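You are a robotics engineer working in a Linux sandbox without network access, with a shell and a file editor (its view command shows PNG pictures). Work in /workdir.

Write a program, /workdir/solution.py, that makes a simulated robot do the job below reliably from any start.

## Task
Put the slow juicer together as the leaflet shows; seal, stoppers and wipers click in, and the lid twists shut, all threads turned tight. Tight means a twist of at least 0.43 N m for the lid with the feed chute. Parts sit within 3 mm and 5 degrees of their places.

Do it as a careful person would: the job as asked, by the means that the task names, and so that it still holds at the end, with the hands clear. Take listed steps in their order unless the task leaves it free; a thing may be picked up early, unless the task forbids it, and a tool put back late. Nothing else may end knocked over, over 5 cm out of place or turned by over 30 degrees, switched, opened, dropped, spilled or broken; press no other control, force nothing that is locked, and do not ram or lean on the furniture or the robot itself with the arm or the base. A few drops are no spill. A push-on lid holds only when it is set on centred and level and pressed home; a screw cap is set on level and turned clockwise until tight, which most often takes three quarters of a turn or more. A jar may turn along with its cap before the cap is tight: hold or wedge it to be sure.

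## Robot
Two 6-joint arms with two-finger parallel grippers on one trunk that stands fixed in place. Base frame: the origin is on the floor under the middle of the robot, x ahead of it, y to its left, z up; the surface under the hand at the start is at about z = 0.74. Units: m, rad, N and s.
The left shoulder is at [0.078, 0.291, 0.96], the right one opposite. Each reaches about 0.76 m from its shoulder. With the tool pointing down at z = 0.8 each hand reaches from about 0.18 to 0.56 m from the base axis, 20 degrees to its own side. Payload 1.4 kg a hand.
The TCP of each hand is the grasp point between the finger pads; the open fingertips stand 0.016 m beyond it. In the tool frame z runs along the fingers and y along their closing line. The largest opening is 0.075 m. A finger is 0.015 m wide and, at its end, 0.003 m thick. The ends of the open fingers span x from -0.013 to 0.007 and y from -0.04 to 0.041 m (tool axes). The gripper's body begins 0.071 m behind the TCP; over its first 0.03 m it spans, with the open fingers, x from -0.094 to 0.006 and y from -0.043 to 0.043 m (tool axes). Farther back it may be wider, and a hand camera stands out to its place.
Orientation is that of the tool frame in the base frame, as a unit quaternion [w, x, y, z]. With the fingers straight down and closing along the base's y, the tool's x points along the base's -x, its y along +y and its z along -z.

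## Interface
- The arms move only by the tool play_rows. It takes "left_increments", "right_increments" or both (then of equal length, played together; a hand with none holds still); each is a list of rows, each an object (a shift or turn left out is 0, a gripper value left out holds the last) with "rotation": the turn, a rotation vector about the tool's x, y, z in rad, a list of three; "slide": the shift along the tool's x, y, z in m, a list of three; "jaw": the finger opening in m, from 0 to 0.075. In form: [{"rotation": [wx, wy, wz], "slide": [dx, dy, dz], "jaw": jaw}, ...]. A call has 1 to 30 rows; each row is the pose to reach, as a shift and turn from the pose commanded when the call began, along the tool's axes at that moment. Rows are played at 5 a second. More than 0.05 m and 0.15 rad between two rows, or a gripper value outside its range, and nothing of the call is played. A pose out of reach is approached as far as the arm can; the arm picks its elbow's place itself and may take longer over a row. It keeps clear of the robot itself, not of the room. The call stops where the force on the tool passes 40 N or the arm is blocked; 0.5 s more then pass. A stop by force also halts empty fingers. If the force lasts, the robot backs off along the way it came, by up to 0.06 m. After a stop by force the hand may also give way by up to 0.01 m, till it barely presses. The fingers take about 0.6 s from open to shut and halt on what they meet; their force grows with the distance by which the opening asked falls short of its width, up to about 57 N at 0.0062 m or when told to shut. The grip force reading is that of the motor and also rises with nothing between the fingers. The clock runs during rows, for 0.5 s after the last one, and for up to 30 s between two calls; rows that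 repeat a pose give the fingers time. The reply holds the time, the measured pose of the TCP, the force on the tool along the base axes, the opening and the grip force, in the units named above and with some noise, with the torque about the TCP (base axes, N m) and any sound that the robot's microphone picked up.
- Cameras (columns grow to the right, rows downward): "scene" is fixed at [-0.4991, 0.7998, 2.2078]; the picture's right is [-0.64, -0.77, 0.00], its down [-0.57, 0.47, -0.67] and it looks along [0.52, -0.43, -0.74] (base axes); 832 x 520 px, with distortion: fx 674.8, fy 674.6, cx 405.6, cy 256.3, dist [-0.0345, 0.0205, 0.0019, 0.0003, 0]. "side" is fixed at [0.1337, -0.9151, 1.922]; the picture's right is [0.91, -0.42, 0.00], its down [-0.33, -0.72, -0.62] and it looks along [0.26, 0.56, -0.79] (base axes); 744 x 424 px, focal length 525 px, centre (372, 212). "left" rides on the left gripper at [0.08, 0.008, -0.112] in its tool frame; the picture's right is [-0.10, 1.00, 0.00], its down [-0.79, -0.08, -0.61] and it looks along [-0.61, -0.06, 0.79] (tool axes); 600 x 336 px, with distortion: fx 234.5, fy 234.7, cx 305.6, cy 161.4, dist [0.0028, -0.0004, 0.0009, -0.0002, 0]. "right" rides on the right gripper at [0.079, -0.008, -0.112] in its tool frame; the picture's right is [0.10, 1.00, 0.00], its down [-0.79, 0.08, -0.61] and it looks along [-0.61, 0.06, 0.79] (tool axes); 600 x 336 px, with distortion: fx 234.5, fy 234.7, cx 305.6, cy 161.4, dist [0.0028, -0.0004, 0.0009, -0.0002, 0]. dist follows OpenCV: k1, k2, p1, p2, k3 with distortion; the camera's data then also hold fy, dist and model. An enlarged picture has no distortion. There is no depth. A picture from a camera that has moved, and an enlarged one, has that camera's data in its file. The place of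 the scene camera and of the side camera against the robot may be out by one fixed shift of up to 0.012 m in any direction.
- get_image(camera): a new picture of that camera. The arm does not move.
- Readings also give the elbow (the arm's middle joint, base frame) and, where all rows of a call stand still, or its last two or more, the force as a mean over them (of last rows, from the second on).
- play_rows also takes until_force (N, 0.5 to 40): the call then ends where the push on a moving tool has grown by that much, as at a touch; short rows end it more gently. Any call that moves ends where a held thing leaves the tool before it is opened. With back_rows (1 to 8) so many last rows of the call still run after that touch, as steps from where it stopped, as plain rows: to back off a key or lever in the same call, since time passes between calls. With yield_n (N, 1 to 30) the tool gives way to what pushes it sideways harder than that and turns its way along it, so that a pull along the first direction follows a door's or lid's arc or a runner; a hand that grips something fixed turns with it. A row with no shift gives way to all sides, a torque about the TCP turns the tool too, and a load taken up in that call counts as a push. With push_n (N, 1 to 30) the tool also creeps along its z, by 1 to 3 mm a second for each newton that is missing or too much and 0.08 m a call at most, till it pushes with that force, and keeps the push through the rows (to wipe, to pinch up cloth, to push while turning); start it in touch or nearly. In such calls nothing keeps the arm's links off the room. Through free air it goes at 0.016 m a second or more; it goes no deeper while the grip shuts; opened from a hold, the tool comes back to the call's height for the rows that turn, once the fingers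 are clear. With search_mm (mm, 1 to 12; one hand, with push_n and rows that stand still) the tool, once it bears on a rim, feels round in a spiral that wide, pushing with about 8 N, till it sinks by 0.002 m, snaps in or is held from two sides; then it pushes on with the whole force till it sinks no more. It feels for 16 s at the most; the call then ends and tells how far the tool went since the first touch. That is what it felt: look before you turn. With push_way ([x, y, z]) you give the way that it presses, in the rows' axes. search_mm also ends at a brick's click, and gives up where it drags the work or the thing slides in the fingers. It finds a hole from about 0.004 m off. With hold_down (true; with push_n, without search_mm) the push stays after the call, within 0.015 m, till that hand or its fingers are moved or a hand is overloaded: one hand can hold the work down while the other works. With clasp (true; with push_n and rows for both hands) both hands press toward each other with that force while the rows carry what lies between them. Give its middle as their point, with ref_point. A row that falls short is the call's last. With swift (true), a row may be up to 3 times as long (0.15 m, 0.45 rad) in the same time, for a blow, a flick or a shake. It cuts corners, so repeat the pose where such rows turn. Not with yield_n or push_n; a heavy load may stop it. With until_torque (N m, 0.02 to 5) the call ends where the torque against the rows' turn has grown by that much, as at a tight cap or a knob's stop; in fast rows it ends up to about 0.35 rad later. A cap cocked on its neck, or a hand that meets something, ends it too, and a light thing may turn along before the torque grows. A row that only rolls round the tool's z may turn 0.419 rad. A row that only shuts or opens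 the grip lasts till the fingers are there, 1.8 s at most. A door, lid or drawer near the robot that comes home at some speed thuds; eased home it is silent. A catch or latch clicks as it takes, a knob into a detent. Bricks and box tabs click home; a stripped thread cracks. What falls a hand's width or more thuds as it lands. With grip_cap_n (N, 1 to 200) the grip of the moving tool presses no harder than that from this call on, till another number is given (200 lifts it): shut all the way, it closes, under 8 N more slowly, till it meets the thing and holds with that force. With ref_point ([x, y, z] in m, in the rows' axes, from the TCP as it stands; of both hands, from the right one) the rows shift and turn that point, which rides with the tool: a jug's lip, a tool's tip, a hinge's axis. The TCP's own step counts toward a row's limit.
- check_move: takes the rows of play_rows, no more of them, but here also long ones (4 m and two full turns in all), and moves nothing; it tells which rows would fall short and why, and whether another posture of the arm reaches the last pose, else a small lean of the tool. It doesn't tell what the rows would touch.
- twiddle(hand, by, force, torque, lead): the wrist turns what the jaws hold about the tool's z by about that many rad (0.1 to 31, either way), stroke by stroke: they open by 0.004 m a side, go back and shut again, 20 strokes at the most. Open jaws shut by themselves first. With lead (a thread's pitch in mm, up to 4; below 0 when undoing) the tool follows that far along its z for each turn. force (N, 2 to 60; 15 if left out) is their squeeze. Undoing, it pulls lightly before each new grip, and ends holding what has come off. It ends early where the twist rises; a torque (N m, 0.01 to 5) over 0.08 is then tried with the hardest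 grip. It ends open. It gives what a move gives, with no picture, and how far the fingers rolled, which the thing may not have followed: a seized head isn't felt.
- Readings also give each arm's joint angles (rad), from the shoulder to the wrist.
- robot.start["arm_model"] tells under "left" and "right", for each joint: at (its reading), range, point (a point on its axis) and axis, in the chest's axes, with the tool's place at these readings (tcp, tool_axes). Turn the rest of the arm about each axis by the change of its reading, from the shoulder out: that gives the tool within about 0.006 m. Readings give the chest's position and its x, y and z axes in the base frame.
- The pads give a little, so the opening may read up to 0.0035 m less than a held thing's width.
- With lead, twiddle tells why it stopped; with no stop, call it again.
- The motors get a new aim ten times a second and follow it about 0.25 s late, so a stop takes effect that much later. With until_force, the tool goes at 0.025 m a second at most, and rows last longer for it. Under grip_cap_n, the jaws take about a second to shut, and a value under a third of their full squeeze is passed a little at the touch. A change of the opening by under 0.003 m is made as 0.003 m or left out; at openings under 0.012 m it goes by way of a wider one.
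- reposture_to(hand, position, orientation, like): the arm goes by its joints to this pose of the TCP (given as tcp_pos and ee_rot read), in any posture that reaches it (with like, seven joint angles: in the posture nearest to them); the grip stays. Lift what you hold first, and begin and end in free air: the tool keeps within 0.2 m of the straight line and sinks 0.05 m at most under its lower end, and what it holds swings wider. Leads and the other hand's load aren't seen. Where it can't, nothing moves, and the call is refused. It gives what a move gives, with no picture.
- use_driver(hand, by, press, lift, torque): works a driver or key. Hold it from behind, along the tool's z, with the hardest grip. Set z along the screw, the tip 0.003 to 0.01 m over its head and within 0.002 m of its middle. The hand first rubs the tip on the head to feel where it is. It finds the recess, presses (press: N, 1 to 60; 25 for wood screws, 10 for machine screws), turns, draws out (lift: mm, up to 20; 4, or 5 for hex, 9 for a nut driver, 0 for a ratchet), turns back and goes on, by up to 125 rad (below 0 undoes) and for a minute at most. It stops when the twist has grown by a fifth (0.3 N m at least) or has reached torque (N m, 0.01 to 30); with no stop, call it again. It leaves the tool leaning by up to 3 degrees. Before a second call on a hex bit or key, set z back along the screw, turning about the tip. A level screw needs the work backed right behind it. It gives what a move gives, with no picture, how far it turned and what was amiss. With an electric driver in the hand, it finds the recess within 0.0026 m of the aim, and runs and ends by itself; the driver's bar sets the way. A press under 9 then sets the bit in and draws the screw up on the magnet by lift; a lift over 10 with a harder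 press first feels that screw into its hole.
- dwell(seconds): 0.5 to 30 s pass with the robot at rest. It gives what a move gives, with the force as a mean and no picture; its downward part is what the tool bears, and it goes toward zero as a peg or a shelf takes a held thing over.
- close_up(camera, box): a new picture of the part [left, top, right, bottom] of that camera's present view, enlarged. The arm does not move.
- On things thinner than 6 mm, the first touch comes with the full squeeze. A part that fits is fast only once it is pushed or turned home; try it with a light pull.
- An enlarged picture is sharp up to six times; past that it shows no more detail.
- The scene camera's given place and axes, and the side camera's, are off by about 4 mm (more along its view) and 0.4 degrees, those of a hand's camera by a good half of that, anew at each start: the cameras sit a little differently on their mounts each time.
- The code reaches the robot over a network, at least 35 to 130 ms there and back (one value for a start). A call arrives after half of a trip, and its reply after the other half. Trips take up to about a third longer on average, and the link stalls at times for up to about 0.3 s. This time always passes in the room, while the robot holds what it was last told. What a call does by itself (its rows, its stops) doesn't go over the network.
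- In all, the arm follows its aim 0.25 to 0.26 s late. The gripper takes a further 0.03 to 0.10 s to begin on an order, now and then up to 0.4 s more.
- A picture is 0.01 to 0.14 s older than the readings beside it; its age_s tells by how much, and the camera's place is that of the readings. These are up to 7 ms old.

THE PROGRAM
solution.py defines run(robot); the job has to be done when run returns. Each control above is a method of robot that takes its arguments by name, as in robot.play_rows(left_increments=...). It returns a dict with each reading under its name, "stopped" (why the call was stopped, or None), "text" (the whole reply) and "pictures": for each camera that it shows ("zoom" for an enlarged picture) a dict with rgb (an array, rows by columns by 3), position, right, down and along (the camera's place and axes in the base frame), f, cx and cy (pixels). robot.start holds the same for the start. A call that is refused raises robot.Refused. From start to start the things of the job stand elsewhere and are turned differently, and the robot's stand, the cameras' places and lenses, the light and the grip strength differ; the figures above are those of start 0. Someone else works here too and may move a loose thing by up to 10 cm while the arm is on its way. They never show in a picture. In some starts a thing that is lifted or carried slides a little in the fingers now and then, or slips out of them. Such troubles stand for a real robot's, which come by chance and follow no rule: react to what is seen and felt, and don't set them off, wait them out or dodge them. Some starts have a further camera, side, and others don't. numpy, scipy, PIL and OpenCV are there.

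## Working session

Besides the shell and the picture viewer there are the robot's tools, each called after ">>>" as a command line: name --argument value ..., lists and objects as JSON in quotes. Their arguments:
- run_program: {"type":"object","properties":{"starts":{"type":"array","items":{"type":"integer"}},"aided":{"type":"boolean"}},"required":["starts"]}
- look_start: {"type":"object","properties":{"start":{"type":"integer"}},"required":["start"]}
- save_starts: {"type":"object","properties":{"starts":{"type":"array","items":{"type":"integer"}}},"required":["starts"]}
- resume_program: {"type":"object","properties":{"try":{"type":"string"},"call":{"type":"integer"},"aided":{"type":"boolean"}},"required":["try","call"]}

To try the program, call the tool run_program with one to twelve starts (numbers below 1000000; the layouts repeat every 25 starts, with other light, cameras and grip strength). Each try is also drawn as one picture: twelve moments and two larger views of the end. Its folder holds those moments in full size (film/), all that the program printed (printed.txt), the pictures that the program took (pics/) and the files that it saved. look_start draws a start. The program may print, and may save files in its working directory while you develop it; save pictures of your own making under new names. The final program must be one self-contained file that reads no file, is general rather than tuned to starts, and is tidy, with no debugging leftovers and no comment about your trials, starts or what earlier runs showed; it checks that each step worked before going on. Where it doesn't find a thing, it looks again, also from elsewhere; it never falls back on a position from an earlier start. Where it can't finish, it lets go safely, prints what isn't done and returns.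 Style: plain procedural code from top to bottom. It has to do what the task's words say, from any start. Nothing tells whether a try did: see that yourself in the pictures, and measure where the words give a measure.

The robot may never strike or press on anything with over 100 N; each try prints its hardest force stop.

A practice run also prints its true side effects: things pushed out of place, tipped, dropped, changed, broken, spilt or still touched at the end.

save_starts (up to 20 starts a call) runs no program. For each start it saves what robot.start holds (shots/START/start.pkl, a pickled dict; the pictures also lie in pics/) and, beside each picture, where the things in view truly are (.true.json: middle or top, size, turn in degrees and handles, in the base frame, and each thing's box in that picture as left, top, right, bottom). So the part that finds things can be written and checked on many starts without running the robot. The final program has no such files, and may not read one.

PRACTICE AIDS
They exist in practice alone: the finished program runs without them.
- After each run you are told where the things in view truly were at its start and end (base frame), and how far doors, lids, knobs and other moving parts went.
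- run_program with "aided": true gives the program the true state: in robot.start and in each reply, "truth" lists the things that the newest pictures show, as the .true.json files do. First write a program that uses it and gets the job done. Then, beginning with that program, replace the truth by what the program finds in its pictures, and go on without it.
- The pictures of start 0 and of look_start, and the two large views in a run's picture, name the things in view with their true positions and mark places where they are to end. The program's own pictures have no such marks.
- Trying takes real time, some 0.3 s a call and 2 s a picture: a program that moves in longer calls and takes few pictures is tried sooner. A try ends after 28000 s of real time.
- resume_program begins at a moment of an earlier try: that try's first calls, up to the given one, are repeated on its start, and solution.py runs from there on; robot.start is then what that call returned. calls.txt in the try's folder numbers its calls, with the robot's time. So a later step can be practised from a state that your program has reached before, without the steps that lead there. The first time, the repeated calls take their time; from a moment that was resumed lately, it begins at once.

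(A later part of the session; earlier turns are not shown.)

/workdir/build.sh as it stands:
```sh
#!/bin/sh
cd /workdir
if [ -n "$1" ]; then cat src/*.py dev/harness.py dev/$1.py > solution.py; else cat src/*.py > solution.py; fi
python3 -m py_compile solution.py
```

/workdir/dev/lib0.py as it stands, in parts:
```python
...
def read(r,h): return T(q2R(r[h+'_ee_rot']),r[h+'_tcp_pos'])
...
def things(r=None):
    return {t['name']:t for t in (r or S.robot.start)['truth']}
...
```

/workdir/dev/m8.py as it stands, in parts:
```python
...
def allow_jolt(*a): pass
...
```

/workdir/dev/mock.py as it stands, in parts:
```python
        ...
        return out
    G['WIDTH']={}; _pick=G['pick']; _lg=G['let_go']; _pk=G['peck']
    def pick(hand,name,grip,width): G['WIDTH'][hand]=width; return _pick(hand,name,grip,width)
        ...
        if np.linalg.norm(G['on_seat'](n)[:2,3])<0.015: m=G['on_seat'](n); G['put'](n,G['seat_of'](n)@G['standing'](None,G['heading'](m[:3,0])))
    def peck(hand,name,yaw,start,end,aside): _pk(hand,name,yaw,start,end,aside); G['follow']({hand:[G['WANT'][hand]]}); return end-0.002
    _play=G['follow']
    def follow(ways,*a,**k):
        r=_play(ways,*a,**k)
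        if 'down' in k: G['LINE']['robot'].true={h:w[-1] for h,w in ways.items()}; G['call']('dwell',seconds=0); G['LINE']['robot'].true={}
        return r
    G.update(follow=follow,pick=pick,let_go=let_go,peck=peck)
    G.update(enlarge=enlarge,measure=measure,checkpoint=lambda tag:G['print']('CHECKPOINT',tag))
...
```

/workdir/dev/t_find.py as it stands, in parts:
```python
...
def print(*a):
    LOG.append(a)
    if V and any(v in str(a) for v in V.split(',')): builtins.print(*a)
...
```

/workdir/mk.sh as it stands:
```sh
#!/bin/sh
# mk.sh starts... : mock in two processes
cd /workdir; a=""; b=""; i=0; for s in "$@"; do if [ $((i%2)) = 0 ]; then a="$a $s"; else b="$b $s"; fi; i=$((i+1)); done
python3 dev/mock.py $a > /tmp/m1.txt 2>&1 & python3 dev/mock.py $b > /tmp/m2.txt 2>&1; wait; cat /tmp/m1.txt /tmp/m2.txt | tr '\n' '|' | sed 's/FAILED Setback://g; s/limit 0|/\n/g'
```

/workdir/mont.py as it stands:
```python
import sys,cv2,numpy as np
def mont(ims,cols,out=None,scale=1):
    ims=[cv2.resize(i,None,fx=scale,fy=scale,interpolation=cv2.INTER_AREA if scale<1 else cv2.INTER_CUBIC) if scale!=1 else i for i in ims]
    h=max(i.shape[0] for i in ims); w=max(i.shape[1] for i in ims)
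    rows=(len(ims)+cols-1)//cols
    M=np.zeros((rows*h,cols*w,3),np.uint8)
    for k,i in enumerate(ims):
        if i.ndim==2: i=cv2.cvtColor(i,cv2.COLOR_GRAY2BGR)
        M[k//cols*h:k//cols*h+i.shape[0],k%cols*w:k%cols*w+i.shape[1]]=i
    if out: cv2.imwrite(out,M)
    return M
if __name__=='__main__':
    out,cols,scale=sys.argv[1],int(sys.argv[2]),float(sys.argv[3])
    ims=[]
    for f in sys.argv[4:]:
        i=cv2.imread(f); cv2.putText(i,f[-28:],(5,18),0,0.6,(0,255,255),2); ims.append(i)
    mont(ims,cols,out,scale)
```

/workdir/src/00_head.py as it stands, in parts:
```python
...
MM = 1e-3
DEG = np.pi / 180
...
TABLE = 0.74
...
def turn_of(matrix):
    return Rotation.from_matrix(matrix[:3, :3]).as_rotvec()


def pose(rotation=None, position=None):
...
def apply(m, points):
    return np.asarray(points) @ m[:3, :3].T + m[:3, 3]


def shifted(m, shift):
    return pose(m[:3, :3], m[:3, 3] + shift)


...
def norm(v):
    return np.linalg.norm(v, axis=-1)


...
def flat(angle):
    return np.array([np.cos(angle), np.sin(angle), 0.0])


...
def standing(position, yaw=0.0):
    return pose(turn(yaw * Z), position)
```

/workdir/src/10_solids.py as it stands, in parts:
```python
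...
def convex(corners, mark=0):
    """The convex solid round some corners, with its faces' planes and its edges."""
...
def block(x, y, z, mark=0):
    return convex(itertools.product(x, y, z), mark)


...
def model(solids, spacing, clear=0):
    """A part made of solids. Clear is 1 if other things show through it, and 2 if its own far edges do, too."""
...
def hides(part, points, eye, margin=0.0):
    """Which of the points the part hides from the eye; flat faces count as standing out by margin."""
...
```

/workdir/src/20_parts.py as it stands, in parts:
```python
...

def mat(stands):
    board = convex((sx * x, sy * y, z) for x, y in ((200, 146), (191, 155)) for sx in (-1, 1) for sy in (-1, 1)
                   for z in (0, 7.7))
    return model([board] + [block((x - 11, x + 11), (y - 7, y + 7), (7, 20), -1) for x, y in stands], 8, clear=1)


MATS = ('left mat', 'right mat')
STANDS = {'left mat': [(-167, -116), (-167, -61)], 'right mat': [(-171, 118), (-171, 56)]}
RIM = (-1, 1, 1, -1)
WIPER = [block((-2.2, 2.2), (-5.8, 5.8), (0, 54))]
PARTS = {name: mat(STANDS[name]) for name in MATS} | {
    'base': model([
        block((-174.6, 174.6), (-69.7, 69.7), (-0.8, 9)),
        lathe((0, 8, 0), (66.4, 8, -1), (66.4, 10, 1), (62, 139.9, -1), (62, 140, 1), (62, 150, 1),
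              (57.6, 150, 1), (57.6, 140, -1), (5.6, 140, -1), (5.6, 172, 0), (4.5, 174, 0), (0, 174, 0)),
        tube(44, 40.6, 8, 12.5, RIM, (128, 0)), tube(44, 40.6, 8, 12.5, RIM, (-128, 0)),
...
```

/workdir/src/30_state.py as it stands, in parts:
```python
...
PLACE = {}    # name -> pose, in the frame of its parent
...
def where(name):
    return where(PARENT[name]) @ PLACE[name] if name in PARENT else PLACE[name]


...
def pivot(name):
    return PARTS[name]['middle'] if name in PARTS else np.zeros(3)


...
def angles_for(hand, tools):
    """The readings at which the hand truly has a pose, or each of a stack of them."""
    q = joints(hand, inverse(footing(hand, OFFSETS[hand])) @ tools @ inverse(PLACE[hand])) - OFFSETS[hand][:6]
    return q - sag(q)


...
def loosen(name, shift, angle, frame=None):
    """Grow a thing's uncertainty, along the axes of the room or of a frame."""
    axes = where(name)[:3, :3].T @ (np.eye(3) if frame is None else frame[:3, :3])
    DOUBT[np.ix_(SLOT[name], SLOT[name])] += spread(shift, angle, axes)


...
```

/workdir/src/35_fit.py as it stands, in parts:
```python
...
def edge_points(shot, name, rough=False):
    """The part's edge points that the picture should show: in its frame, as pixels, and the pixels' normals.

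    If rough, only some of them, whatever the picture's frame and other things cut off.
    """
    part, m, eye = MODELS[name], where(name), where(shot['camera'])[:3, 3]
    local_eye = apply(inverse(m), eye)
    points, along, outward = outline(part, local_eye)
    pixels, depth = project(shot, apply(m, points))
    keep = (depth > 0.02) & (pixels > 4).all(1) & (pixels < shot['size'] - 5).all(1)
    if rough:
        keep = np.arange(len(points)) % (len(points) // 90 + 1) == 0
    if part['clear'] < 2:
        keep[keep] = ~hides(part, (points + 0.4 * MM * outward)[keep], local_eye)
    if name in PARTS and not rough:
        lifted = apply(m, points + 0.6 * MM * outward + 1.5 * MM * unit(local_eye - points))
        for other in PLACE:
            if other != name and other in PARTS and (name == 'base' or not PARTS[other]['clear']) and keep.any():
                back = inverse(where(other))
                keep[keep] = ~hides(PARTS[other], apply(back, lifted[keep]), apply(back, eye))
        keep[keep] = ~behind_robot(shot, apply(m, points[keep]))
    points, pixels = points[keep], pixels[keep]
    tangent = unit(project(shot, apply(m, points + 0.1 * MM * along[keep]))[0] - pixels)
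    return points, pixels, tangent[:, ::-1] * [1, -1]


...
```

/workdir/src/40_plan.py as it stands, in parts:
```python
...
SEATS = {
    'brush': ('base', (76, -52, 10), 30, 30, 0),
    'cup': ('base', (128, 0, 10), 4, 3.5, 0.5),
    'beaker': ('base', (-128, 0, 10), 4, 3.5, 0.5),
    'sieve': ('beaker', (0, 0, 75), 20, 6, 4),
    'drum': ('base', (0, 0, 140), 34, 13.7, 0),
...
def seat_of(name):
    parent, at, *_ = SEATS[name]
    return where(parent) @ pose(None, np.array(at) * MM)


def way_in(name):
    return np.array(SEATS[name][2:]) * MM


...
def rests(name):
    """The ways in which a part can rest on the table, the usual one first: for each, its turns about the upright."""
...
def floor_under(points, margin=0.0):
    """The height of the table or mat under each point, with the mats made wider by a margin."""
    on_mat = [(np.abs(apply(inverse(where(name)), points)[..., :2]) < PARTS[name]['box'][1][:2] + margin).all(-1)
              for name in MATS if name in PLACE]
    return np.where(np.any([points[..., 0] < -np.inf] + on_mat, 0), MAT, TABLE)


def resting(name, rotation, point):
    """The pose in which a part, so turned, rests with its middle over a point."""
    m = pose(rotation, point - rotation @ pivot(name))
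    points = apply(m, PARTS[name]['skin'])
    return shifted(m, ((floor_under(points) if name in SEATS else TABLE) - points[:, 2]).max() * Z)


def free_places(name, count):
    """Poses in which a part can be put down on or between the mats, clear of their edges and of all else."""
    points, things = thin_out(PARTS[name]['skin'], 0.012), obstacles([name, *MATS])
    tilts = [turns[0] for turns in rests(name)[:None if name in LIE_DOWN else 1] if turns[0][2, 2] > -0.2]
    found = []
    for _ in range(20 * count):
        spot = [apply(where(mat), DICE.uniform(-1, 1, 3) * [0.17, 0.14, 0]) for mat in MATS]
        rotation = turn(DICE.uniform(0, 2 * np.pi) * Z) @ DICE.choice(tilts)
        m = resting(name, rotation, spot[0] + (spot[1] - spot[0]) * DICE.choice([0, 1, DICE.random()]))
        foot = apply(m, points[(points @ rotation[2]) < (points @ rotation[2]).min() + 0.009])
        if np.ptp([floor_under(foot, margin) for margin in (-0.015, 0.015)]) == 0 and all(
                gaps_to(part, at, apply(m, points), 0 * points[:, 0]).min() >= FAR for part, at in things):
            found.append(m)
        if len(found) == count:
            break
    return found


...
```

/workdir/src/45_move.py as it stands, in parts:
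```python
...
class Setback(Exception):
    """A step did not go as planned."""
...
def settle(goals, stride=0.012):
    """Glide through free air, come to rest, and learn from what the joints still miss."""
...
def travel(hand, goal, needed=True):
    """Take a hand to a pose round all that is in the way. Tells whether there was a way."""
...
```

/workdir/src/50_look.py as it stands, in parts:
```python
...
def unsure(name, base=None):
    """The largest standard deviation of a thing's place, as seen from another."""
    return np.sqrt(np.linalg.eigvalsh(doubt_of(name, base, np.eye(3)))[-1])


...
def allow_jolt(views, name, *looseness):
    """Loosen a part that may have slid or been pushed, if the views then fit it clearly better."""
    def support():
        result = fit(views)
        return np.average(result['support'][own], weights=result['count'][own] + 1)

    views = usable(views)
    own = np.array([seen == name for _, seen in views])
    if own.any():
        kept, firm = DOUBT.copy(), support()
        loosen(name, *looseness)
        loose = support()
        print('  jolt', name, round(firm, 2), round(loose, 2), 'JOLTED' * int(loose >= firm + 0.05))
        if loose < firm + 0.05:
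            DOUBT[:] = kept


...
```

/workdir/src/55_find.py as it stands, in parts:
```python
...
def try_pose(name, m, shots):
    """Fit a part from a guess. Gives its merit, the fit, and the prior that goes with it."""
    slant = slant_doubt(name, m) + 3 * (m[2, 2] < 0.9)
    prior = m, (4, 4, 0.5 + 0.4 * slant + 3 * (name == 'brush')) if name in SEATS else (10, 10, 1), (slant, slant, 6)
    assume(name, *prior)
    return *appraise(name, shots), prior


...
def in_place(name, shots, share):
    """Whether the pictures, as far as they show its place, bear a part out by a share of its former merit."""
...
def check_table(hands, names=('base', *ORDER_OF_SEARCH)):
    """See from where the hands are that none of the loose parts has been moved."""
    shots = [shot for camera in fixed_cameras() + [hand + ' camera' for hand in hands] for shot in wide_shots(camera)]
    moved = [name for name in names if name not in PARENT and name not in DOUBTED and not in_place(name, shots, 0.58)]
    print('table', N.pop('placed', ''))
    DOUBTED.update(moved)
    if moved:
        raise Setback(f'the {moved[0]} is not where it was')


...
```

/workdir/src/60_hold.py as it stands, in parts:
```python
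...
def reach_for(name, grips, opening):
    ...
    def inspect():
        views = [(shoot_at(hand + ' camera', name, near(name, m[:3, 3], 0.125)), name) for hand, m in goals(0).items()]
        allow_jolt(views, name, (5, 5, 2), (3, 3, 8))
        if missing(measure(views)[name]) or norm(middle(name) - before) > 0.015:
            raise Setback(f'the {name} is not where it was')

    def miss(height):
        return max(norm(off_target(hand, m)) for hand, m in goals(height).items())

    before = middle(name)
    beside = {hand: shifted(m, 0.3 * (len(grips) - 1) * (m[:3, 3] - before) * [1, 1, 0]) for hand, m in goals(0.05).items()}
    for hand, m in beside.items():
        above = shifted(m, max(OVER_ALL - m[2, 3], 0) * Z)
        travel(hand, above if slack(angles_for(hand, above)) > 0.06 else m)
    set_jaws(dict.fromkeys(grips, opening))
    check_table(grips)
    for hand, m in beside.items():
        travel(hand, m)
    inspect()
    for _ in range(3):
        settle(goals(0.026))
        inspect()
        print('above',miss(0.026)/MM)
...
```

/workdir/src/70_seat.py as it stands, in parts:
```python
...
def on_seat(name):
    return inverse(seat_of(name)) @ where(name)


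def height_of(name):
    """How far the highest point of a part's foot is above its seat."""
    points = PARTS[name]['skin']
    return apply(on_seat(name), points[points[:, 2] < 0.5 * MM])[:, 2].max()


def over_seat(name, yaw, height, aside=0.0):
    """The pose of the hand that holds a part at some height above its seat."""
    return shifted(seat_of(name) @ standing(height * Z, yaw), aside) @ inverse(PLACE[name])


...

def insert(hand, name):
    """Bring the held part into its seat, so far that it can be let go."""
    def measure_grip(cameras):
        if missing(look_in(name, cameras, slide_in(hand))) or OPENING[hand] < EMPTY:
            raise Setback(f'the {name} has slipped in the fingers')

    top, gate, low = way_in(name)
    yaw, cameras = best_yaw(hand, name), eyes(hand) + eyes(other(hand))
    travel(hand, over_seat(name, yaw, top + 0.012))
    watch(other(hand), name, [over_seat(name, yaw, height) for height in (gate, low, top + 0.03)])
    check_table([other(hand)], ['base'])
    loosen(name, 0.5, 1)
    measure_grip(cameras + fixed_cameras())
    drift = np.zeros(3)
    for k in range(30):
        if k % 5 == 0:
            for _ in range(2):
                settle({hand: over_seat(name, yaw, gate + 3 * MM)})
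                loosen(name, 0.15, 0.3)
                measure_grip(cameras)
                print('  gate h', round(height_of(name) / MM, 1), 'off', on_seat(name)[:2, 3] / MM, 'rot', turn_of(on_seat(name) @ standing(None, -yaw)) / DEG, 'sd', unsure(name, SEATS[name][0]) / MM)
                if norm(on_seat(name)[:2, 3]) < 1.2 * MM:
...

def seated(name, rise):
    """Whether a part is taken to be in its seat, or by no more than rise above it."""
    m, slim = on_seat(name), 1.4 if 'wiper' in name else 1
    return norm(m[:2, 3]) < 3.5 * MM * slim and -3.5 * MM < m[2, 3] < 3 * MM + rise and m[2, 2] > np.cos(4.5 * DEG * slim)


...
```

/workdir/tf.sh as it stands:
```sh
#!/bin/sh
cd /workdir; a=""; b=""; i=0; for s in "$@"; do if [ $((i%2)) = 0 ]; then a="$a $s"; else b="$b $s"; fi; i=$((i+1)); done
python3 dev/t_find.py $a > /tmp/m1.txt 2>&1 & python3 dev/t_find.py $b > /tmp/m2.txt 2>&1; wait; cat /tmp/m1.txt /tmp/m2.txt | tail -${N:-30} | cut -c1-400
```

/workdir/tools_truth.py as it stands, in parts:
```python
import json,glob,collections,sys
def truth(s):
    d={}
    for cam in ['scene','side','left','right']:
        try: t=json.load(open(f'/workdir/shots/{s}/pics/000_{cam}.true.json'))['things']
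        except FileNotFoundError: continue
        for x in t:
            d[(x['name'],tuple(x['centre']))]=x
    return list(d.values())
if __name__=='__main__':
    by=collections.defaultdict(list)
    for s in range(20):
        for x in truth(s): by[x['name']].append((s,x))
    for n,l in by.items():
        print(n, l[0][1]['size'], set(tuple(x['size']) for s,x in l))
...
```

>>> run_program --starts '[50,53]'

```text
start 50: the program ran to its end; ended at 1491 s after 1491 calls; force stops 0; side effects: none; picture: runs/035_start50/film.png
truly, at the start (base frame, m): juicer motor base middle [0.48, -0.04, 0.827], turned -93.0 degrees; juice beaker middle [0.487, -0.286, 0.795], turned 78.0 degrees; foam sieve middle [0.368, -0.368, 0.762], turned -6.0 degrees; pulp cup middle [0.503, -0.394, 0.8], turned -70.0 degrees; cleaning brush middle [0.299, -0.323, 0.765], turned -1.0 degrees; juicing drum middle [0.6, 0.338, 0.786], turned -89.0 degrees; wiper frame middle [0.433, 0.473, 0.77], turned -174.0 degrees; steel strainer middle [0.413, 0.258, 0.777], turned -66.0 degrees; auger middle [0.488, -0.503, 0.773], turned -91.0 degrees; feed funnel middle [0.636, -0.443, 0.766], turned 179.0 degrees; food pusher middle [0.309, -0.529, 0.797], turned 96.0 degrees; shaft seal middle [0.326, 0.475, 0.76], turned 78.0 degrees; juice stopper middle [0.331, 0.358, 0.761], turned -53.0 degrees; pulp stopper middle [0.304, 0.157, 0.754], turned 69.0 degrees; silicone wiper middle [0.317, 0.275, 0.775], turned -89.0 degrees; silicone wiper middle [0.318, 0.22, 0.775], turned -89.0 degrees
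truly, at the end (base frame, m): juicer motor base middle [0.343, -0.066, 0.83], turned -91.0 degrees; juice beaker middle [0.343, 0.061, 0.798], turned 120.0 degrees; foam sieve middle [0.342, 0.063, 0.84], turned 32.0 degrees; pulp cup middle [0.337, -0.195, 0.808], turned -4.0 degrees; cleaning brush middle [0.287, -0.145, 0.817], turned 85.0 degrees; juicing drum middle [0.347, -0.064, 0.921], turned -92.0 degrees; wiper frame middle [0.34, -0.063, 0.92], turned 87.0 degrees; steel strainer middle [0.341, -0.063, 0.927], turned -89.0 degrees; auger middle [0.34, -0.064, 0.933], turned -22.0 degrees; feed funnel middle [0.34, -0.061, 1.03], turned -139.0 degrees; food pusher middle [0.34, -0.061, 1.014], turned -179.0 degrees; shaft seal middle [0.341, -0.064, 0.895], turned 1.0 degrees; juice stopper middle [0.344, 0.033, 0.928], turned -178.0 degrees; pulp stopper middle [0.337, -0.159, 0.932], turned -118.0 degrees; silicone wiper middle [0.337, -0.116, 0.931], turned -93.0 degrees; silicone wiper middle [0.343, -0.009, 0.929], turned -94.0 degrees
DONE 1490.6

start 53: the program ran to its end; ended at 1492 s after 1672 calls; force stops 0; side effects: none; picture: runs/035_start53/film.png
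truly, at the start (base frame, m): juicer motor base middle [0.481, 0.014, 0.827], turned 173.0 degrees; juice beaker middle [0.407, -0.221, 0.795], turned -1.0 degrees; foam sieve middle [0.32, -0.37, 0.762], turned -90.0 degrees; pulp cup middle [0.443, -0.326, 0.8], turned -81.0 degrees; cleaning brush middle [0.254, -0.282, 0.765], turned 0.0 degrees; juicing drum middle [0.589, 0.338, 0.786], turned -87.0 degrees; wiper frame middle [0.38, 0.471, 0.77], turned 99.0 degrees; steel strainer middle [0.379, 0.299, 0.777], turned -94.0 degrees; auger middle [0.409, -0.496, 0.773], turned 168.0 degrees; feed funnel middle [0.635, -0.433, 0.764], turned -90.0 degrees; food pusher middle [0.278, -0.473, 0.797], turned 120.0 degrees; shaft seal middle [0.268, 0.478, 0.76], turned -148.0 degrees; juice stopper middle [0.463, 0.312, 0.761], turned 172.0 degrees; pulp stopper middle [0.279, 0.357, 0.761], turned 123.0 degrees; silicone wiper middle [0.257, 0.323, 0.775], turned -94.0 degrees; silicone wiper middle [0.253, 0.268, 0.775], turned -94.0 degrees
truly, at the end (base frame, m): juicer motor base middle [0.296, 0.021, 0.827], turned -93.0 degrees; juice beaker middle [0.301, 0.148, 0.797], turned 67.0 degrees; foam sieve middle [0.301, 0.146, 0.839], turned -87.0 degrees; pulp cup middle [0.285, -0.107, 0.802], turned -19.0 degrees; cleaning brush middle [0.237, -0.055, 0.812], turned 96.0 degrees; juicing drum middle [0.299, 0.021, 0.918], turned -95.0 degrees; wiper frame middle [0.293, 0.024, 0.917], turned 84.0 degrees; steel strainer middle [0.292, 0.023, 0.924], turned -168.0 degrees; auger middle [0.294, 0.021, 0.93], turned -104.0 degrees; feed funnel middle [0.293, 0.023, 1.027], turned -35.0 degrees; food pusher middle [0.293, 0.022, 1.011], turned -120.0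 degrees; shaft seal middle [0.293, 0.023, 0.893], turned 91.0 degrees; juice stopper middle [0.301, 0.118, 0.927], turned 143.0 degrees; pulp stopper middle [0.286, -0.073, 0.927], turned -8.0 degrees; silicone wiper middle [0.299, 0.077, 0.927], turned 83.0 degrees; silicone wiper middle [0.288, -0.029, 0.927], turned -96.0 degrees
[197] setback: no grip brings the brush to its place
[1081] setback: the left hand cannot reach that far
DONE 1492.0
```

```bash
cd /workdir && cat > lg2.sh <<'E'
#!/bin/sh
# lg2.sh run regex [width] : matching log lines, shortened
grep -h "$2" /workdir/runs/$1/log.txt | sed 's/  */ /g; s/\[ /[/g; s/ \]/]/g; s/\(\.[0-9][0-9]\)[0-9]*/\1/g; s/array//g; s/np.float64//g' | cut -c1-${3:-150}
E
chmod +x lg2.sh; for r in 035_start50 035_start53; do echo == $r; ./lg2.sh $r 'SET\|Setback\|JOLTED\|snap\|LID\|table .*:\|END\|!!' 110 | tr '\n' '|' ; echo; done
```

```text
== 035_start50
[207 216] table pusher:0.73|[254 269] SET brush [-0. 0.67 -0.35] 0.6 0.67 True|[318 328] SET cup [0.64 -1.26 0.56] 0.3 0.71 True|[389 388] SET beaker [0.48 -0.44 1.41] 0.1 0.66 True|[466 458] SET sieve [0.86 1.61 0.09] 0.4 0.88 True|[534 516] SET drum [0.07 0.18 0.11] 0.2 0.65 True|[586 553] table base:0.84|[593 560] jolt seal 0.37 0.47 JOLTED|[605 582] SET seal [0.14 0.1 1.07] 0.5 0.68 True|[625 615] !! play_rows None [('heard', 'snap')]|[629 620] SET seal [0.02 -0.21 -0.22] 0.6 0.75 True|[681 662] table base:0.78|[697 682] SET juice stopper [-0.35 0.15 1.54] 1.0 0.72 True|[721 699] table base:0.78|[755 734] table base:0.79|[769 754] SET pulp stopper [0.19 0.46 2.] 0.6 0.84 True|[790 787] !! play_rows None [('heard', 'snap')]|[791 789] !! play_rows None [('heard', 'snap')]|[796 795] SET juice stopper [0.13 -0.05 0.64] 1.2 0.71 True|[798 795] SET pulp stopper [-0.44 0.14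 0.62] 1.5 0.76 True|[852 835] table base:0.79|[865 854] SET frame [-1.04 -0.17 -0.15] 0.1 0.61 True|[891 872] jolt wiper 1 0.65 0.77 JOLTED|[919 894] table base:0.78|[976 1002] SET wiper 1 [-1.29 -2.35 1.17] 0.9 0.68 True|[994 1030] !! play_rows None [('heard', 'snap')]|[998 1033] SET wiper 1 [-2.16 -2.79 -0.2] 2.5 0.68 True|[1049 1070] table base:0.79|[1063 1090] SET wiper 2 [-0.34 2.94 1.14] 0.4 0.88 True|[1080 1119] !! play_rows None [('heard', 'snap')]|[1084 1123] SET wiper 2 [0.39 1.05 -1.39] 2.6 0.80 True|[1137 1161] table base:0.80|[1149 1176] SET strainer [-0.37 -0.05 0.01] 0.1 0.74 True|[1206 1222] table base:0.85|[1222 1244] SET auger [0.53 -0.67 -0.19] 0.4 0.51 True|[1245 1257] table base:0.84 funnel:0.83|[1288 1299] SET lid [0.15 -0.05 4.57] 0.1 0.58 True|[1312 1314] table base:0.84|[1347 1357] LID True [-0.75 -0.38 2.06] [0.07 0.02 107.67]|[1370 1371] table base:0.83|[1402 1402] table base:0.82|[1415 1418] SET funnel [-0.12 0.04 0.31] 0.1 0.74 True|[1438 1431] table base:0.84|[1469 1458] table base:0.81|[1485 1481] SET pusher [0.45 0.14 0.13] 0.1 0.68 True|[1491 1491] END real 2165 cpu 192|
== 035_start53
[162 152] table sieve:0.72 cup:0.85 funnel:0.71 auger:0.73 pusher:0.84 beaker:0.84|[197 202] Setback: no grip brings the brush to its place.|[309 284] table sieve:0.78 funnel:0.77 auger:0.80|[356 336] jolt brush 0.71 0.77 JOLTED|[356 336] SET brush [6.51 0.34 -1.5] 2.0 0.73 False|[362 342] SET brush [0.64 0.56 -2.23] 1.3 0.82 True|[387 357] table sieve:0.72 funnel:0.83 auger:0.78 pusher:0.77|[431 398] SET cup [1.15 -1.35 0.42] 0.3 0.81 True|[455 413] table sieve:0.65 seal:0.70 pusher:0.67|[500 453] SET beaker [2.1 -0.28 0.82] 0.7 0.64 True|[526 469] table base:0.80 funnel:0.82 pusher:0.76|[571 508] SET sieve [-1.3 -0.41 -0.17] 0.4 0.85 True|[597 522] table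 funnel:0.84 auger:0.81 pusher:0.77|[628 553] table base:0.74|[632 553] jolt drum 0.46 0.6 JOLTED|[644 572] SET drum [0. -1.34 -0.21] 0.2 0.68 True|[667 587] table base:0.74 funnel:0.79 auger:0.82 pusher:0.76|[696 612] table base:0.77|[709 628] SET seal [0.08 0.54 1.03] 0.3 0.73 True|[726 657] !! play_rows None [('heard', 'snap')]|[730 661] SET seal [0.17 0.08 -0.27] 0.3 0.77 True|[753 675] table base:0.75 funnel:0.77 auger:0.79 pusher:0.72|[781 697] table base:0.76|[794 712] SET juice stopper [0.18 0.54 1.37] 0.5 0.77 True|[816 724] table base:0.75 funnel:0.82 auger:0.81 pusher:0.76|[846 750] table base:0.82|[865 776] SET pulp stopper [0.37 0.04 1.88] 1.3 0.75 True|[886 808] !! play_rows None [('heard', 'snap')]|[888 812] !! play_rows None [('heard', 'snap')]|[892 816] SET juice stopper [0.36 0.36 0.46] 1.9 0.77 True|[894 816] SET pulp stopper [-0.42 0.15 0.58] 1.6 0.78 True|[917 828] table base:0.75 funnel:0.77 auger:0.81 pusher:0.76|[946 852] table base:0.79|[962 873] SET frame [-0.4 -1. -0.13] 0.2 0.67 True|[985 887] table base:0.73 funnel:0.77 auger:0.80 pusher:0.78|[988 890] jolt wiper 1 0.71 0.81 JOLTED|[1017 914] table base:0.73|[1032 936] SET wiper 1 [0.11 -0.44 0.98] 0.2 0.80 True|[1049 965] !! play_rows None [('heard', 'snap')]|[1053 969] SET wiper 1 [-0.62 0.11 -0.06] 0.9 0.77 True|[1076 983] table base:0.75 funnel:0.77 auger:0.82 pusher:0.79|[1079 986] jolt wiper 2 0.61 0.75 JOLTED|[1081 990] jolt wiper 2 0.73 0.79 JOLTED|[1081 990] Setback: the left hand cannot reach that far.|[1196 1064] table base:0.72 funnel:0.83 auger:0.81 wiper :0.66 pusher:0.79|[1199 1068] jolt wiper 2 0.48 0.65 JOLTED|[1201 1071] jolt wiper 2 0.7 0.77 JOLTED|[1203 1074] jolt wiper 2 0.66 0.83 JOLTED|[1209 1083] jolt wiper 2 0.72 0.89 JOLTED|[1230 1092] table base:0.80|[1246 1112] SET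 wiper 2 [2.04 0.01 -0.09] 0.7 0.66 True|[1262 1138] !! play_rows None [('heard', 'snap')]|[1266 1142] SET wiper 2 [1.49 1.61 0.73] 4.5 0.55 True|[1289 1155] table base:0.78 funnel:0.84 auger:0.82 pusher:0.78|[1318 1176] table base:0.75|[1334 1196] SET strainer [-0.71 -1.52 -0.] 0.0 0.77 True|[1357 1208] table base:0.70 funnel:0.84 pusher:0.72|[1388 1236] table base:0.73|[1404 1256] SET auger [1.28 0.92 0.05] 0.3 0.52 True|[1427 1269] table base:0.72 funnel:0.80 pusher:0.82|[1462 1303] table base:0.80|[1479 1324] SET lid [0.82 0.3 4.21] 0.3 0.54 True|[1503 1339] table base:0.73 pusher:0.78|[1535 1375] LID True [0.12 1.19 1.97] [-0.09 -0.21 130.29]|[1558 1388] table pusher:0.75|[1587 1412] table base:0.73|[1600 1427] SET funnel [-0.35 0.21 0.32] 0.2 0.77 True|[1623 1439] table base:0.76|[1654 1466] table base:0.72|[1667 1483] SET pusher [-0.53 0.3 0.1] 0.2 0.62 True|[1672 1492] END real 2020 cpu 208|
```

View /workdir/runs/035_start53/film.png

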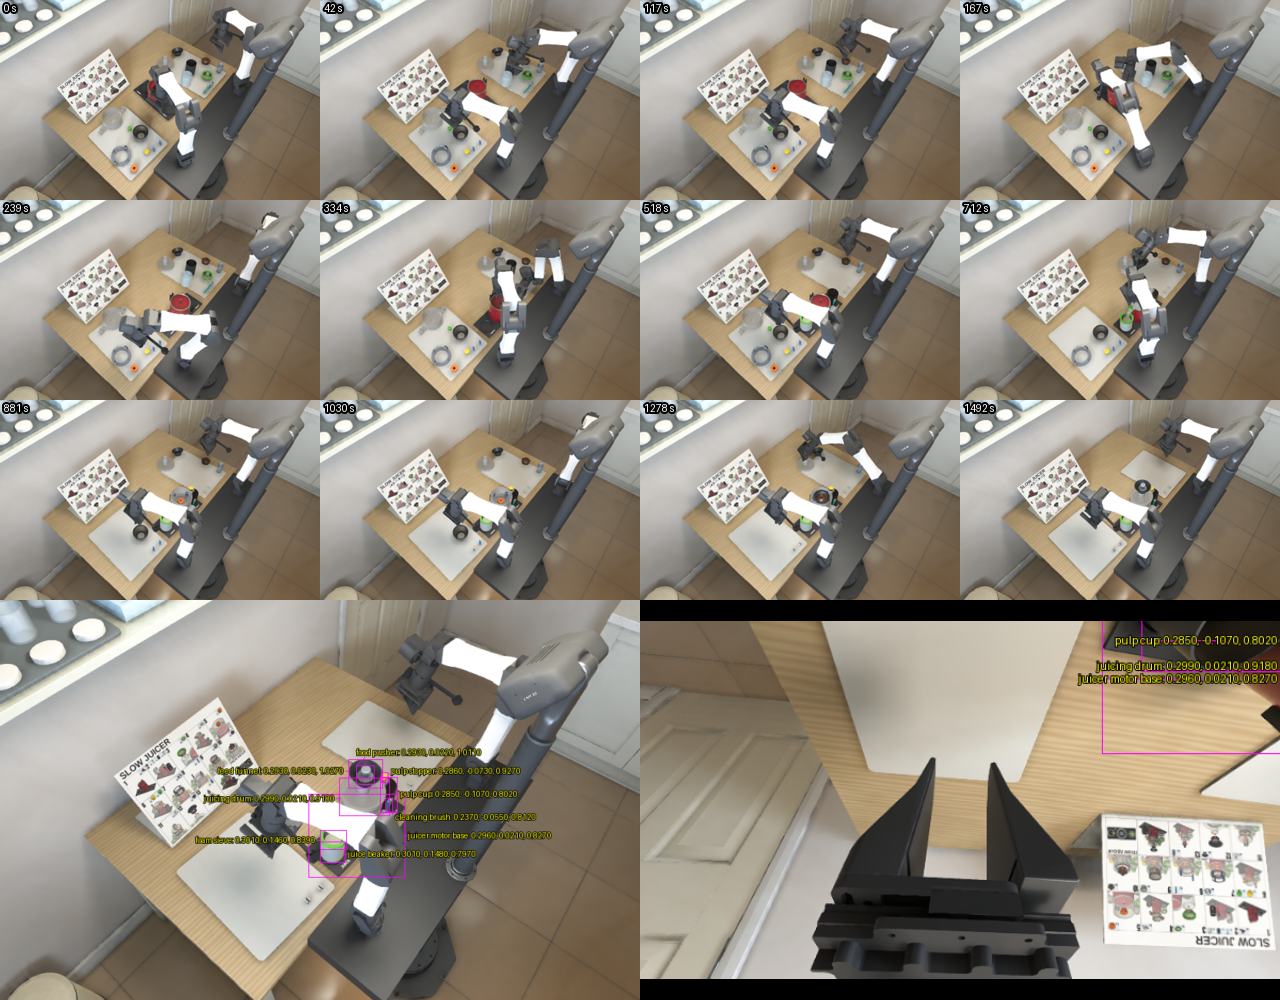

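```bash
cd /workdir && ls runs/035_start50 | head -20; ls runs/035_start50/film | tail -4; cp solution.py old/m7_first.py; sed -n '/PART wiper 1/,/SET wiper 1/p' runs/035_start50/log.txt | grep -v settle | sed 's/  */ /g; s/\[ /[/g; s/ \]/]/g; s/\(\.[0-9][0-9]\)[0-9]*/\1/g' | cut -c1-130 | head -70
```

```text
calls.txt
film
film.png
log.txt
ov
pics
printed.txt
solution.py
views
08_879s.png
09_1086s.png
10_1272s.png
11_1491s.png
[870 863] PART wiper 1 left seat True tilts [35. 36.] [0.34 -0.12 0.92] [0. 0.02 1.]
[888 868] table 
[891 872] jolt wiper 1 0.65 0.77 JOLTED
[891 872] ov91 le wiper 1:0.77[0.1 0.7 2.2]
[893 876] jolt wiper 1 0.66 0.65 
[893 876] ov92 le wiper 1:0.66[-0.3 0.1 -0.3]
[893 876] above 1.76
[894 879] at 0.42
[895 880] width 11.6 11.1 56.7
[897 882] jolt wiper 1 0.87 0.88 
[897 882] ov93 le wiper 1:0.87[-0.4 1.6 -0.2]
[919 894] table base:0.78
[923 894] jolt wiper 1 0.87 0.88 
[923 894] ov94 le,ri,sc,si wiper 1:0.89[-0.6 -3.5 -0.4] frame:0.59[-0. 1.8 -0.2]
[926 901] jolt wiper 1 0.77 0.78 
[926 901] ov95 le,ri wiper 1:0.86[0.1 -0.2 -0.8] frame:0.75[-0. 0. 0.1]
[926 901] gate h 38.5 off [0.29 1.97] rot [-0.12 0.16 0.33] sd 0.27
[929 905] jolt wiper 1 0.78 0.79 
[929 905] ov96 le,ri wiper 1:0.86[-0.1 -0.1 -0.2] frame:0.76[0. 0. 0.]
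[929 905] gate h 38.4 off [0.13 1.85] rot [0.06 0.43 0.03] sd 0.25
[930 908] peck [0. 0.] h 34.8 off [-0.57 0.5] rot [-0.32 0.15 0.2]
[931 912] peck [0. 0.] h 33.5 off [3.43 0.05] rot [0.67 -1.7 -0.01]
[932 915] peck [-0.32 -0.63] h 33.9 off [-0.28 -1.22] rot [-0.12 0.09 -0.08]
[933 918] peck [0.26 -1.47] h 36.5 off [0.45 0.82] rot [0.09 -0.09 0.27]
[934 920] peck [0.07 -1.04] h 36.8 off [0.63 -0.19] rot [0.13 -0.16 -0.06]
[935 923] peck [-0.64 -1.4] h 36.6 off [1.45 0.25] rot [0.25 -0.19 0.07]
[938 926] jolt wiper 1 0.8 0.81 
[938 926] ov97 le,ri wiper 1:0.87[-0.6 -0.1 0.2] frame:0.60[0. -0. 0.]
[938 926] gate h 38.2 off [0.34 0.41] rot [0.07 0.07 0.33] sd 0.27
[939 929] peck [0.06 -1.37] h 36.8 off [1.78 0.31] rot [0.15 -0.18 0.11]
[940 932] peck [-0.66 0.09] h 36.8 off [1.32 -0.66] rot [0.21 -0.33 -0.04]
[941 935] peck [-0.68 -0.76] h 36.9 off [0.93 -0.91] rot [0.1 -0.03 0.26]
[942 938] peck [0.77 0.03] h 37.2 off [0.2 0.46] rot [-0. -0.33 0.06]
[943 941] peck [-0.87 -0.02] h 36.9 off [0.52 -0.22] rot [0.14 -0.25 -0.07]
[946 943] jolt wiper 1 0.8 0.8 
[946 943] ov98 le,ri wiper 1:0.86[0. 0.2 -0.] frame:0.61[0. -0. 0.]
[946 943] gate h 38.8 off [-1.05 0.58] rot [0.12 0.27 -0.05] sd 0.26
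[947 947] peck [0.08 -1.27] h 36.7 off [1.34 -0.2] rot [0.2 -0.26 0.08]
[948 950] peck [0.22 0.56] h 36.9 off [-0.26 0.14] rot [0.05 -0.26 0.02]
[949 953] peck [-1.08 -1.05] h 36.8 off [1.4 -1.16] rot [0.23 -0.22 0.]
[950 956] peck [1.12 -0.69] h 37.1 off [-0.16 0.78] rot [0.08 -0.07 -0.05]
[951 958] peck [-0.65 0.02] h 36.8 off [0.87 0.23] rot [0.34 -0.33 -0.04]
[954 961] jolt wiper 1 0.8 0.8 
[954 961] ov99 le,ri wiper 1:0.89[0.2 -0. 0.1] frame:0.61[-0. -0. 0.]
[954 961] gate h 38.3 off [-0.55 1.08] rot [0.09 0.15 0.1] sd 0.26
[957 964] jolt wiper 1 0.8 0.8 
[957 964] ov100 le,ri wiper 1:0.88[0.1 -0.4 -0.6] frame:0.61[0. 0. 0.]
[957 964] gate h 37.0 off [0.37 0.95] rot [0.24 -0.26 0.13] sd 0.25
[958 968] peck [-0.63 -1.73] h 36.3 off [1.36 -0.47] rot [0.19 -0.19 0.18]
[959 971] peck [0.66 0.1] h 36.3 off [-0.34 0.54] rot [0.11 -0.11 0.15]
[960 974] peck [-1.6 -0.81] h 36.6 off [1.61 -0.77] rot [0.12 -0.37 -0.1]
[961 977] peck [0.45 -1.42] h 36.3 off [0.36 0.08] rot [0.15 0.07 0.08]
[962 979] peck [-0.24 0.38] h 36.5 off [1.07 0.86] rot [0.37 -0.47 -0.09]
[965 982] jolt wiper 1 0.78 0.77 
[965 982] ov101 le,ri wiper 1:0.88[-0.2 0.2 0.3] frame:0.61[0. -0. 0.]
[965 982] gate h 38.0 off [-0.84 1.46] rot [0.26 0.12 0.12] sd 0.26
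[968 986] jolt wiper 1 0.81 0.79 
[968 986] ov102 le,ri wiper 1:0.87[0.3 0.2 -0.1] frame:0.61[0. -0. 0.]
[968 986] gate h 37.9 off [-0.96 0.82] rot [0.18 0.34 0.02] sd 0.24
[969 989] peck [-1.67 -1.36] h 36.7 off [2.36 -0.13] rot [0.26 -0.44 -0.04]
[970 992] peck [0.37 0.24] h 36.4 off [0.73 0.06] rot [0.15 -0.33 0.01]
[971 995] peck [-1.82 1.05] h 30.4 off [-1.67 -2.45] rot [-0.2 0.27 -0.14]
[972 998] peck [-1.82 1.05] h 15.3 off [-2.16 -2.04] rot [-0.25 0.13 0.03]
[976 1002] jolt wiper 1 0.66 0.63 
[976 1002] ov103 le,ri wiper 1:0.69[-0.5 -1.5 -0.3] frame:0.59[-0. 0. 0.]
[976 1002] SET wiper 1 [-1.29 -2.35 1.17] 0.9 0.68 True
```

```bash
cd /workdir && cat ov.py | head -20; python3 ov.py 4 035_start50 91 92 95 97 103 
```

```text
import sys,cv2,glob,numpy as np
from mont import mont
# ov.py run cols id id ... ; id = overlay number, or fN for film frame N
out=[]; run=None
for a in sys.argv[2:]:
    if 'start' in a: run=a; continue
    if a[0]=='f':
        i=cv2.imread(sorted(glob.glob(f'runs/{run}/film/*.png'))[int(a[1:])]); k=400/i.shape[0]; i=cv2.resize(i,None,fx=k,fy=k,interpolation=cv2.INTER_AREA); w=i.shape[1]; out.append(i[:,max(0,w//2-200):w//2+200]); continue
    n,_,k=a.partition('.'); i=cv2.imread(f'runs/{run}/ov/{int(n):03d}.jpg'); t=[i[:,x:x+400] for x in range(0,i.shape[1],400)]
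    out+=[t[int(c)] for c in k] if k else t
mont(out,int(sys.argv[1]),'v/a.png')
```

View /workdir/v/a.png

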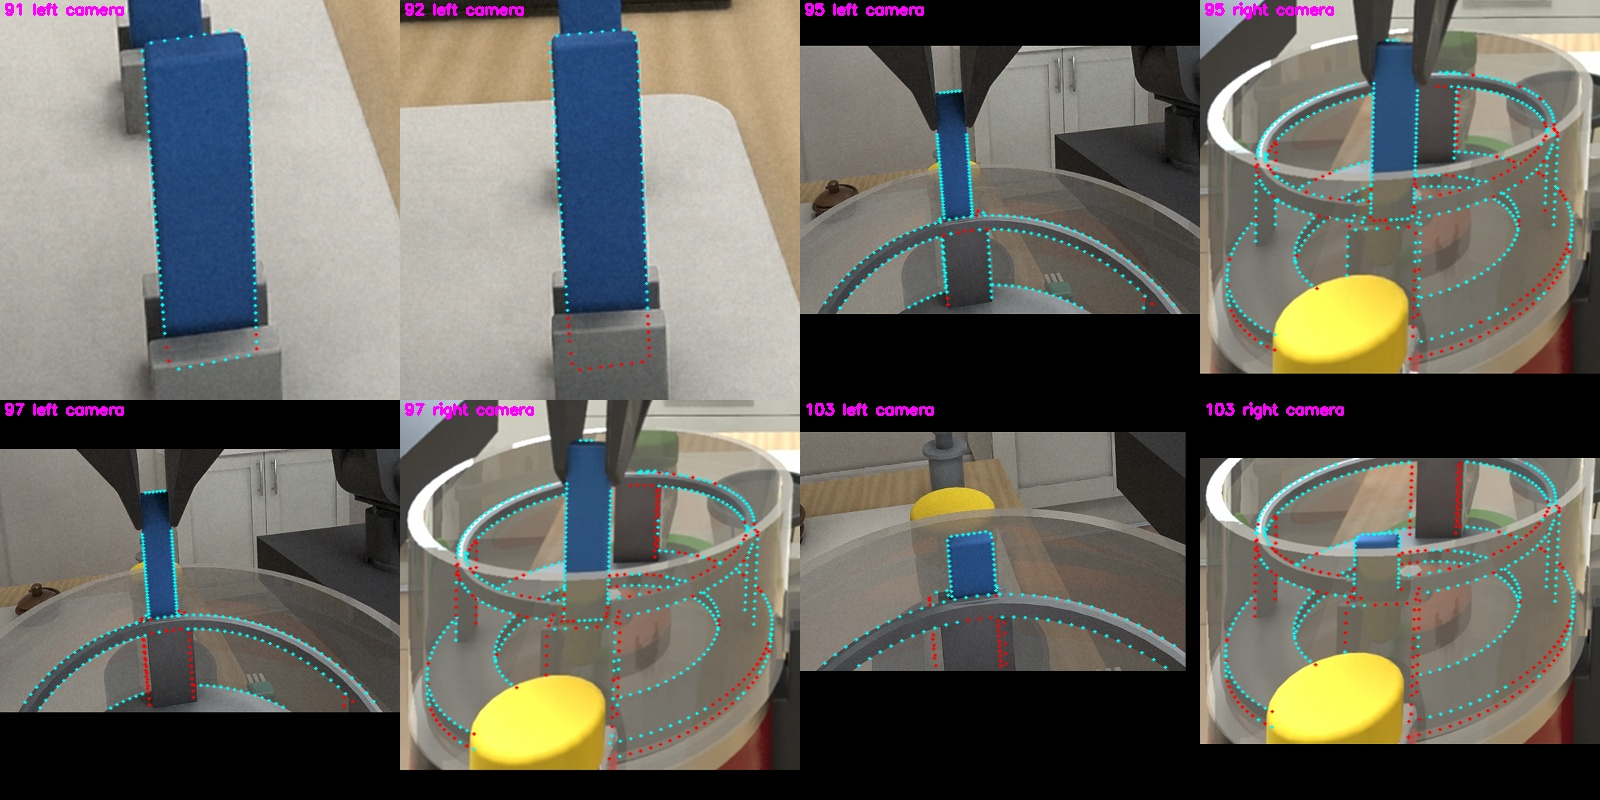

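```bash
cd /workdir && sed -n '/PART wiper 2/,/width/p' runs/035_start53/log.txt | grep -v "settle\|guess\|flip" | sed 's/  */ /g; s/\[ /[/g; s/ \]/]/g; s/\(\.[0-9][0-9]\)[0-9]*/\1/g' | cut -c1-130 | head -40; ./lg2.sh 035_start53 'located wiper\|direct brush\|via brush\|located brush\|PART brush\|stroke'
```

```text
[1058 978] PART wiper 2 left seat True tilts [20. 19.] [0.29 -0.03 0.92] [-0. -0. 1.]
[1076 983] table base:0.75 funnel:0.77 auger:0.82 pusher:0.79
[1079 986] jolt wiper 2 0.61 0.75 JOLTED
[1079 986] ov98 le wiper 2:0.75[0.9 1.8 3.3]
[1081 990] jolt wiper 2 0.73 0.79 JOLTED
[1081 990] ov99 le wiper 2:0.76[-1.9 -1.1 -0.2]
[1081 990] above 3.45
[1081 990] Setback: the left hand cannot reach that far.
[1178 1056] survey base:0.83 wiper :0.84 []
[1178 1056] direct wiper 2 1.68
[1178 1056] PART wiper 2 left seat True tilts [10. 24.] [0.29 -0.03 0.92] [-0. -0. 1.]
[1196 1064] table base:0.72 funnel:0.83 auger:0.81 wiper :0.66 pusher:0.79
[1199 1068] jolt wiper 2 0.48 0.65 JOLTED
[1199 1068] ov100 le wiper 2:0.65[0.3 4.7 0.4]
[1201 1071] jolt wiper 2 0.7 0.77 JOLTED
[1201 1071] ov101 le wiper 2:0.77[-0.6 -0.3 2.8]
[1201 1071] above 3.17
[1203 1074] jolt wiper 2 0.66 0.83 JOLTED
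[1203 1074] ov102 le wiper 2:0.82[0.3 4.2 -1.6]
[1203 1074] above 5.83
[1205 1077] jolt wiper 2 0.66 0.69 
[1205 1077] ov103 le wiper 2:0.65[-0.2 0.3 0.5]
[1205 1077] above 1.78
[1206 1080] at 0.68
[1207 1082] width 11.6 10.6 57.2
[96 63] located wiper 1 0.73 0.22 [260.94 324.18 773.14] tilt 1 yaw 86
[96 63] located wiper 2 0.7 0.23 [256.73 269.5 772.87] tilt 0 yaw 79
[96 63] located brush 0.83 0.63 [258.78 -287.92 755.25] tilt 91 yaw -14
[139 142] stroke 22 22 [0.3 0.02] -90.0
[197 202] direct brush inf
[197 202] via brush inf None
[291 272] direct brush inf
[291 272] via brush 4.55 True
[291 272] PART brush right seat True tilts [11. 79.] [0.24 -0.05 0.75] [-0. 0. 1.]
```

```bash
cd /workdir && python3 - <<'E'
from dev.ed import *
cut('20','def mat(stands):','MATS =','''def mat(stands):
    """A mat with low stands on it; only these count as hiding other things."""
    board = convex((sx * x, sy * y, z) for x, y in ((200, 146), (191, 155)) for sx in (-1, 1) for sy in (-1, 1)
                   for z in (0, 7.7))
    blocks = [block((x - 11, x + 11), (y - 7, y + 7), (7, 20), -1) for x, y in stands]
    part = model([board] + blocks, 8)
    return dict(part, stands=dict(part, solids=blocks))


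''')
sub('35','''keep[keep] = ~hides(PARTS[other], apply(back, lifted[keep]), apply(back, eye))''','''keep[keep] = ~hides(PARTS[other].get('stands', PARTS[other]), apply(back, lifted[keep]), apply(back, eye))''')
cut('40','def resting(','def free_places(','''def resting(name, rotation, point):
    """The pose in which a part, so turned, rests with its middle over a point; the brush may lie on its rests."""
    m = pose(rotation, point - rotation @ pivot(name))
    points = apply(m, PARTS[name]['skin'])
    floor = floor_under(points) if name in SEATS else TABLE
    if name == 'brush' and 'right mat' in PLACE:
        stands = apply(where('right mat'), np.c_[STANDS['right mat'], [0, 0]] * MM)
        floor += 7 * MM * (norm((points[:, None] - stands)[..., :2]).min(0) < 0.01).all()
    return shifted(m, (floor - points[:, 2]).max() * Z)


''')
sub('55',"0.5 + 0.4 * slant + 3 * (name == 'brush'))","0.5 + 0.4 * slant)")
sub('55',"in_place(name, shots, 0.58)","in_place(name, shots, 0.55)")
sub('50',"int(loose >= firm + 0.05)","int(loose >= 1.15 * firm)")
sub('50',"if loose < firm + 0.05:","if loose < 1.15 * firm:")
sub('60',"allow_jolt(views, name, (5, 5, 2), (3, 3, 8))","allow_jolt(views, name, (5, 5, 0.5), (1.5, 1.5, 8))")
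sub('60','''    for hand, m in beside.items():
        travel(hand, m)
''','''    for hand, m in beside.items():
        travel(hand, m)
    loosen(name, (1, 1, 0.3), (0.3, 0.3, 4 if 'wiper' in name else 1))
''')
cut('70','def peck(','def insert(','''def lower(hand, name, yaw, aside, heights, forces):
    """Lead the held part through some heights over its seat, shaking so that an edge can slip in. Gives its height."""
    way = angles_for(hand, np.array([over_seat(name, yaw, height, aside) for height in heights]))
    if not follow({hand: list(way)}, tremble=0.7, down=forces):
        raise Setback(f'the {name} met something')
    print('  peck', forces[-1], (aside / MM)[:2], 'h', round(height_of(name) / MM, 1), 'off', on_seat(name)[:2, 3] / MM, 'rot', turn_of(on_seat(name) @ standing(None, -yaw)) / DEG)
    return height_of(name)


def sink(hand, name, yaw, aside):
    """Follow a part that has entered its way in, never pushing far ahead of it. Gives the height that it reaches."""
    _, gate, low = way_in(name)
    height, stalls = height_of(name), 0
    while height >= low + 1.5 * MM and stalls < 2:
        before, end = height, max(height - np.clip(gate - height, 3 * MM, 14 * MM), low)
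        heights = [*np.linspace(before, end, int((before - end) / (4 * MM)) + 2), end, end]
        height = lower(hand, name, yaw, aside, heights, [1.5 + 2 * stalls])
        stalls = stalls + 1 if height > before - MM else 0
    return height


''')
cut('70','    drift = np.zeros(3)','def seated(','''    drift, ledge = np.zeros(3), gate
    for k in range(30):
        if k % 4 == 0:
            if k:
                loosen(SEATS[name][0], (0.4, 0.4, 0), (0, 0, 2 if 'wiper' in name else 0.2))
            for _ in range(2):
                settle({hand: over_seat(name, yaw, ledge + 3 * MM)})
                loosen(name, 0.15, 0.3)
                measure_grip(cameras)
                print('  gate h', round(height_of(name) / MM, 1), 'off', on_seat(name)[:2, 3] / MM, 'rot', turn_of(on_seat(name) @ standing(None, -yaw)) / DEG, 'sd', unsure(name, SEATS[name][0]) / MM)
                if norm(on_seat(name)[:2, 3]) < 1.2 * MM:
                    break
        spot = 0.35 * MM * np.sqrt(max(k - 1, 0)) * flat(2.4 * k)
        aside = spot - drift
        heights = ledge + np.array([3, 3, 3, 1, -1, -1, -1, -1, -1, -1]) * MM
        height = lower(hand, name, yaw, aside, heights, [0] * 5 + [0.7, 1.4, 2])
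        drift = drift + 0.5 * ((where(name) - seat_of(name))[:3, 3] - spot) * [1, 1, 0]
        if height < ledge - 1.5 * MM:
            height = sink(hand, name, yaw, aside)
        if height < low + 1.5 * MM:
            return
        if height < ledge - 5 * MM:
            ledge = height
    raise Setback(f'the {name} does not go in')


''')
s=open('dev/mock.py').read()
s=s.replace("_pk=G['peck']","_pk=G['lower']").replace("def peck(hand,name,yaw,start,end,aside): _pk(hand,name,yaw,start,end,aside); G['follow']({hand:[G['WANT'][hand]]}); return end-0.002","def peck(hand,name,yaw,aside,hs,f): _pk(hand,name,yaw,aside,hs,f); G['follow']({hand:[G['WANT'][hand]]}); return hs[-1]-0.002").replace("peck=peck","lower=peck")
open('dev/mock.py','w').write(s)
E
./build.sh m8 && ./mk.sh 0 3; CAMS=scene N=60 ./tf.sh 25 26 2>&1 | tail -3
```

```text
0 sim 932 calls 610 cpu 33 
3 sim 937 calls 619 cpu 31 
    shots=load_tour(s,CAMS); t0=time.time(); LOG.clear(); find_all(shots); TM=true_middles(s); sup={a[1]:a[2] for a in LOG if a[0]=='located'}
                                                          ^^^^^^^^
NameError: name 'find_all' is not defined
```

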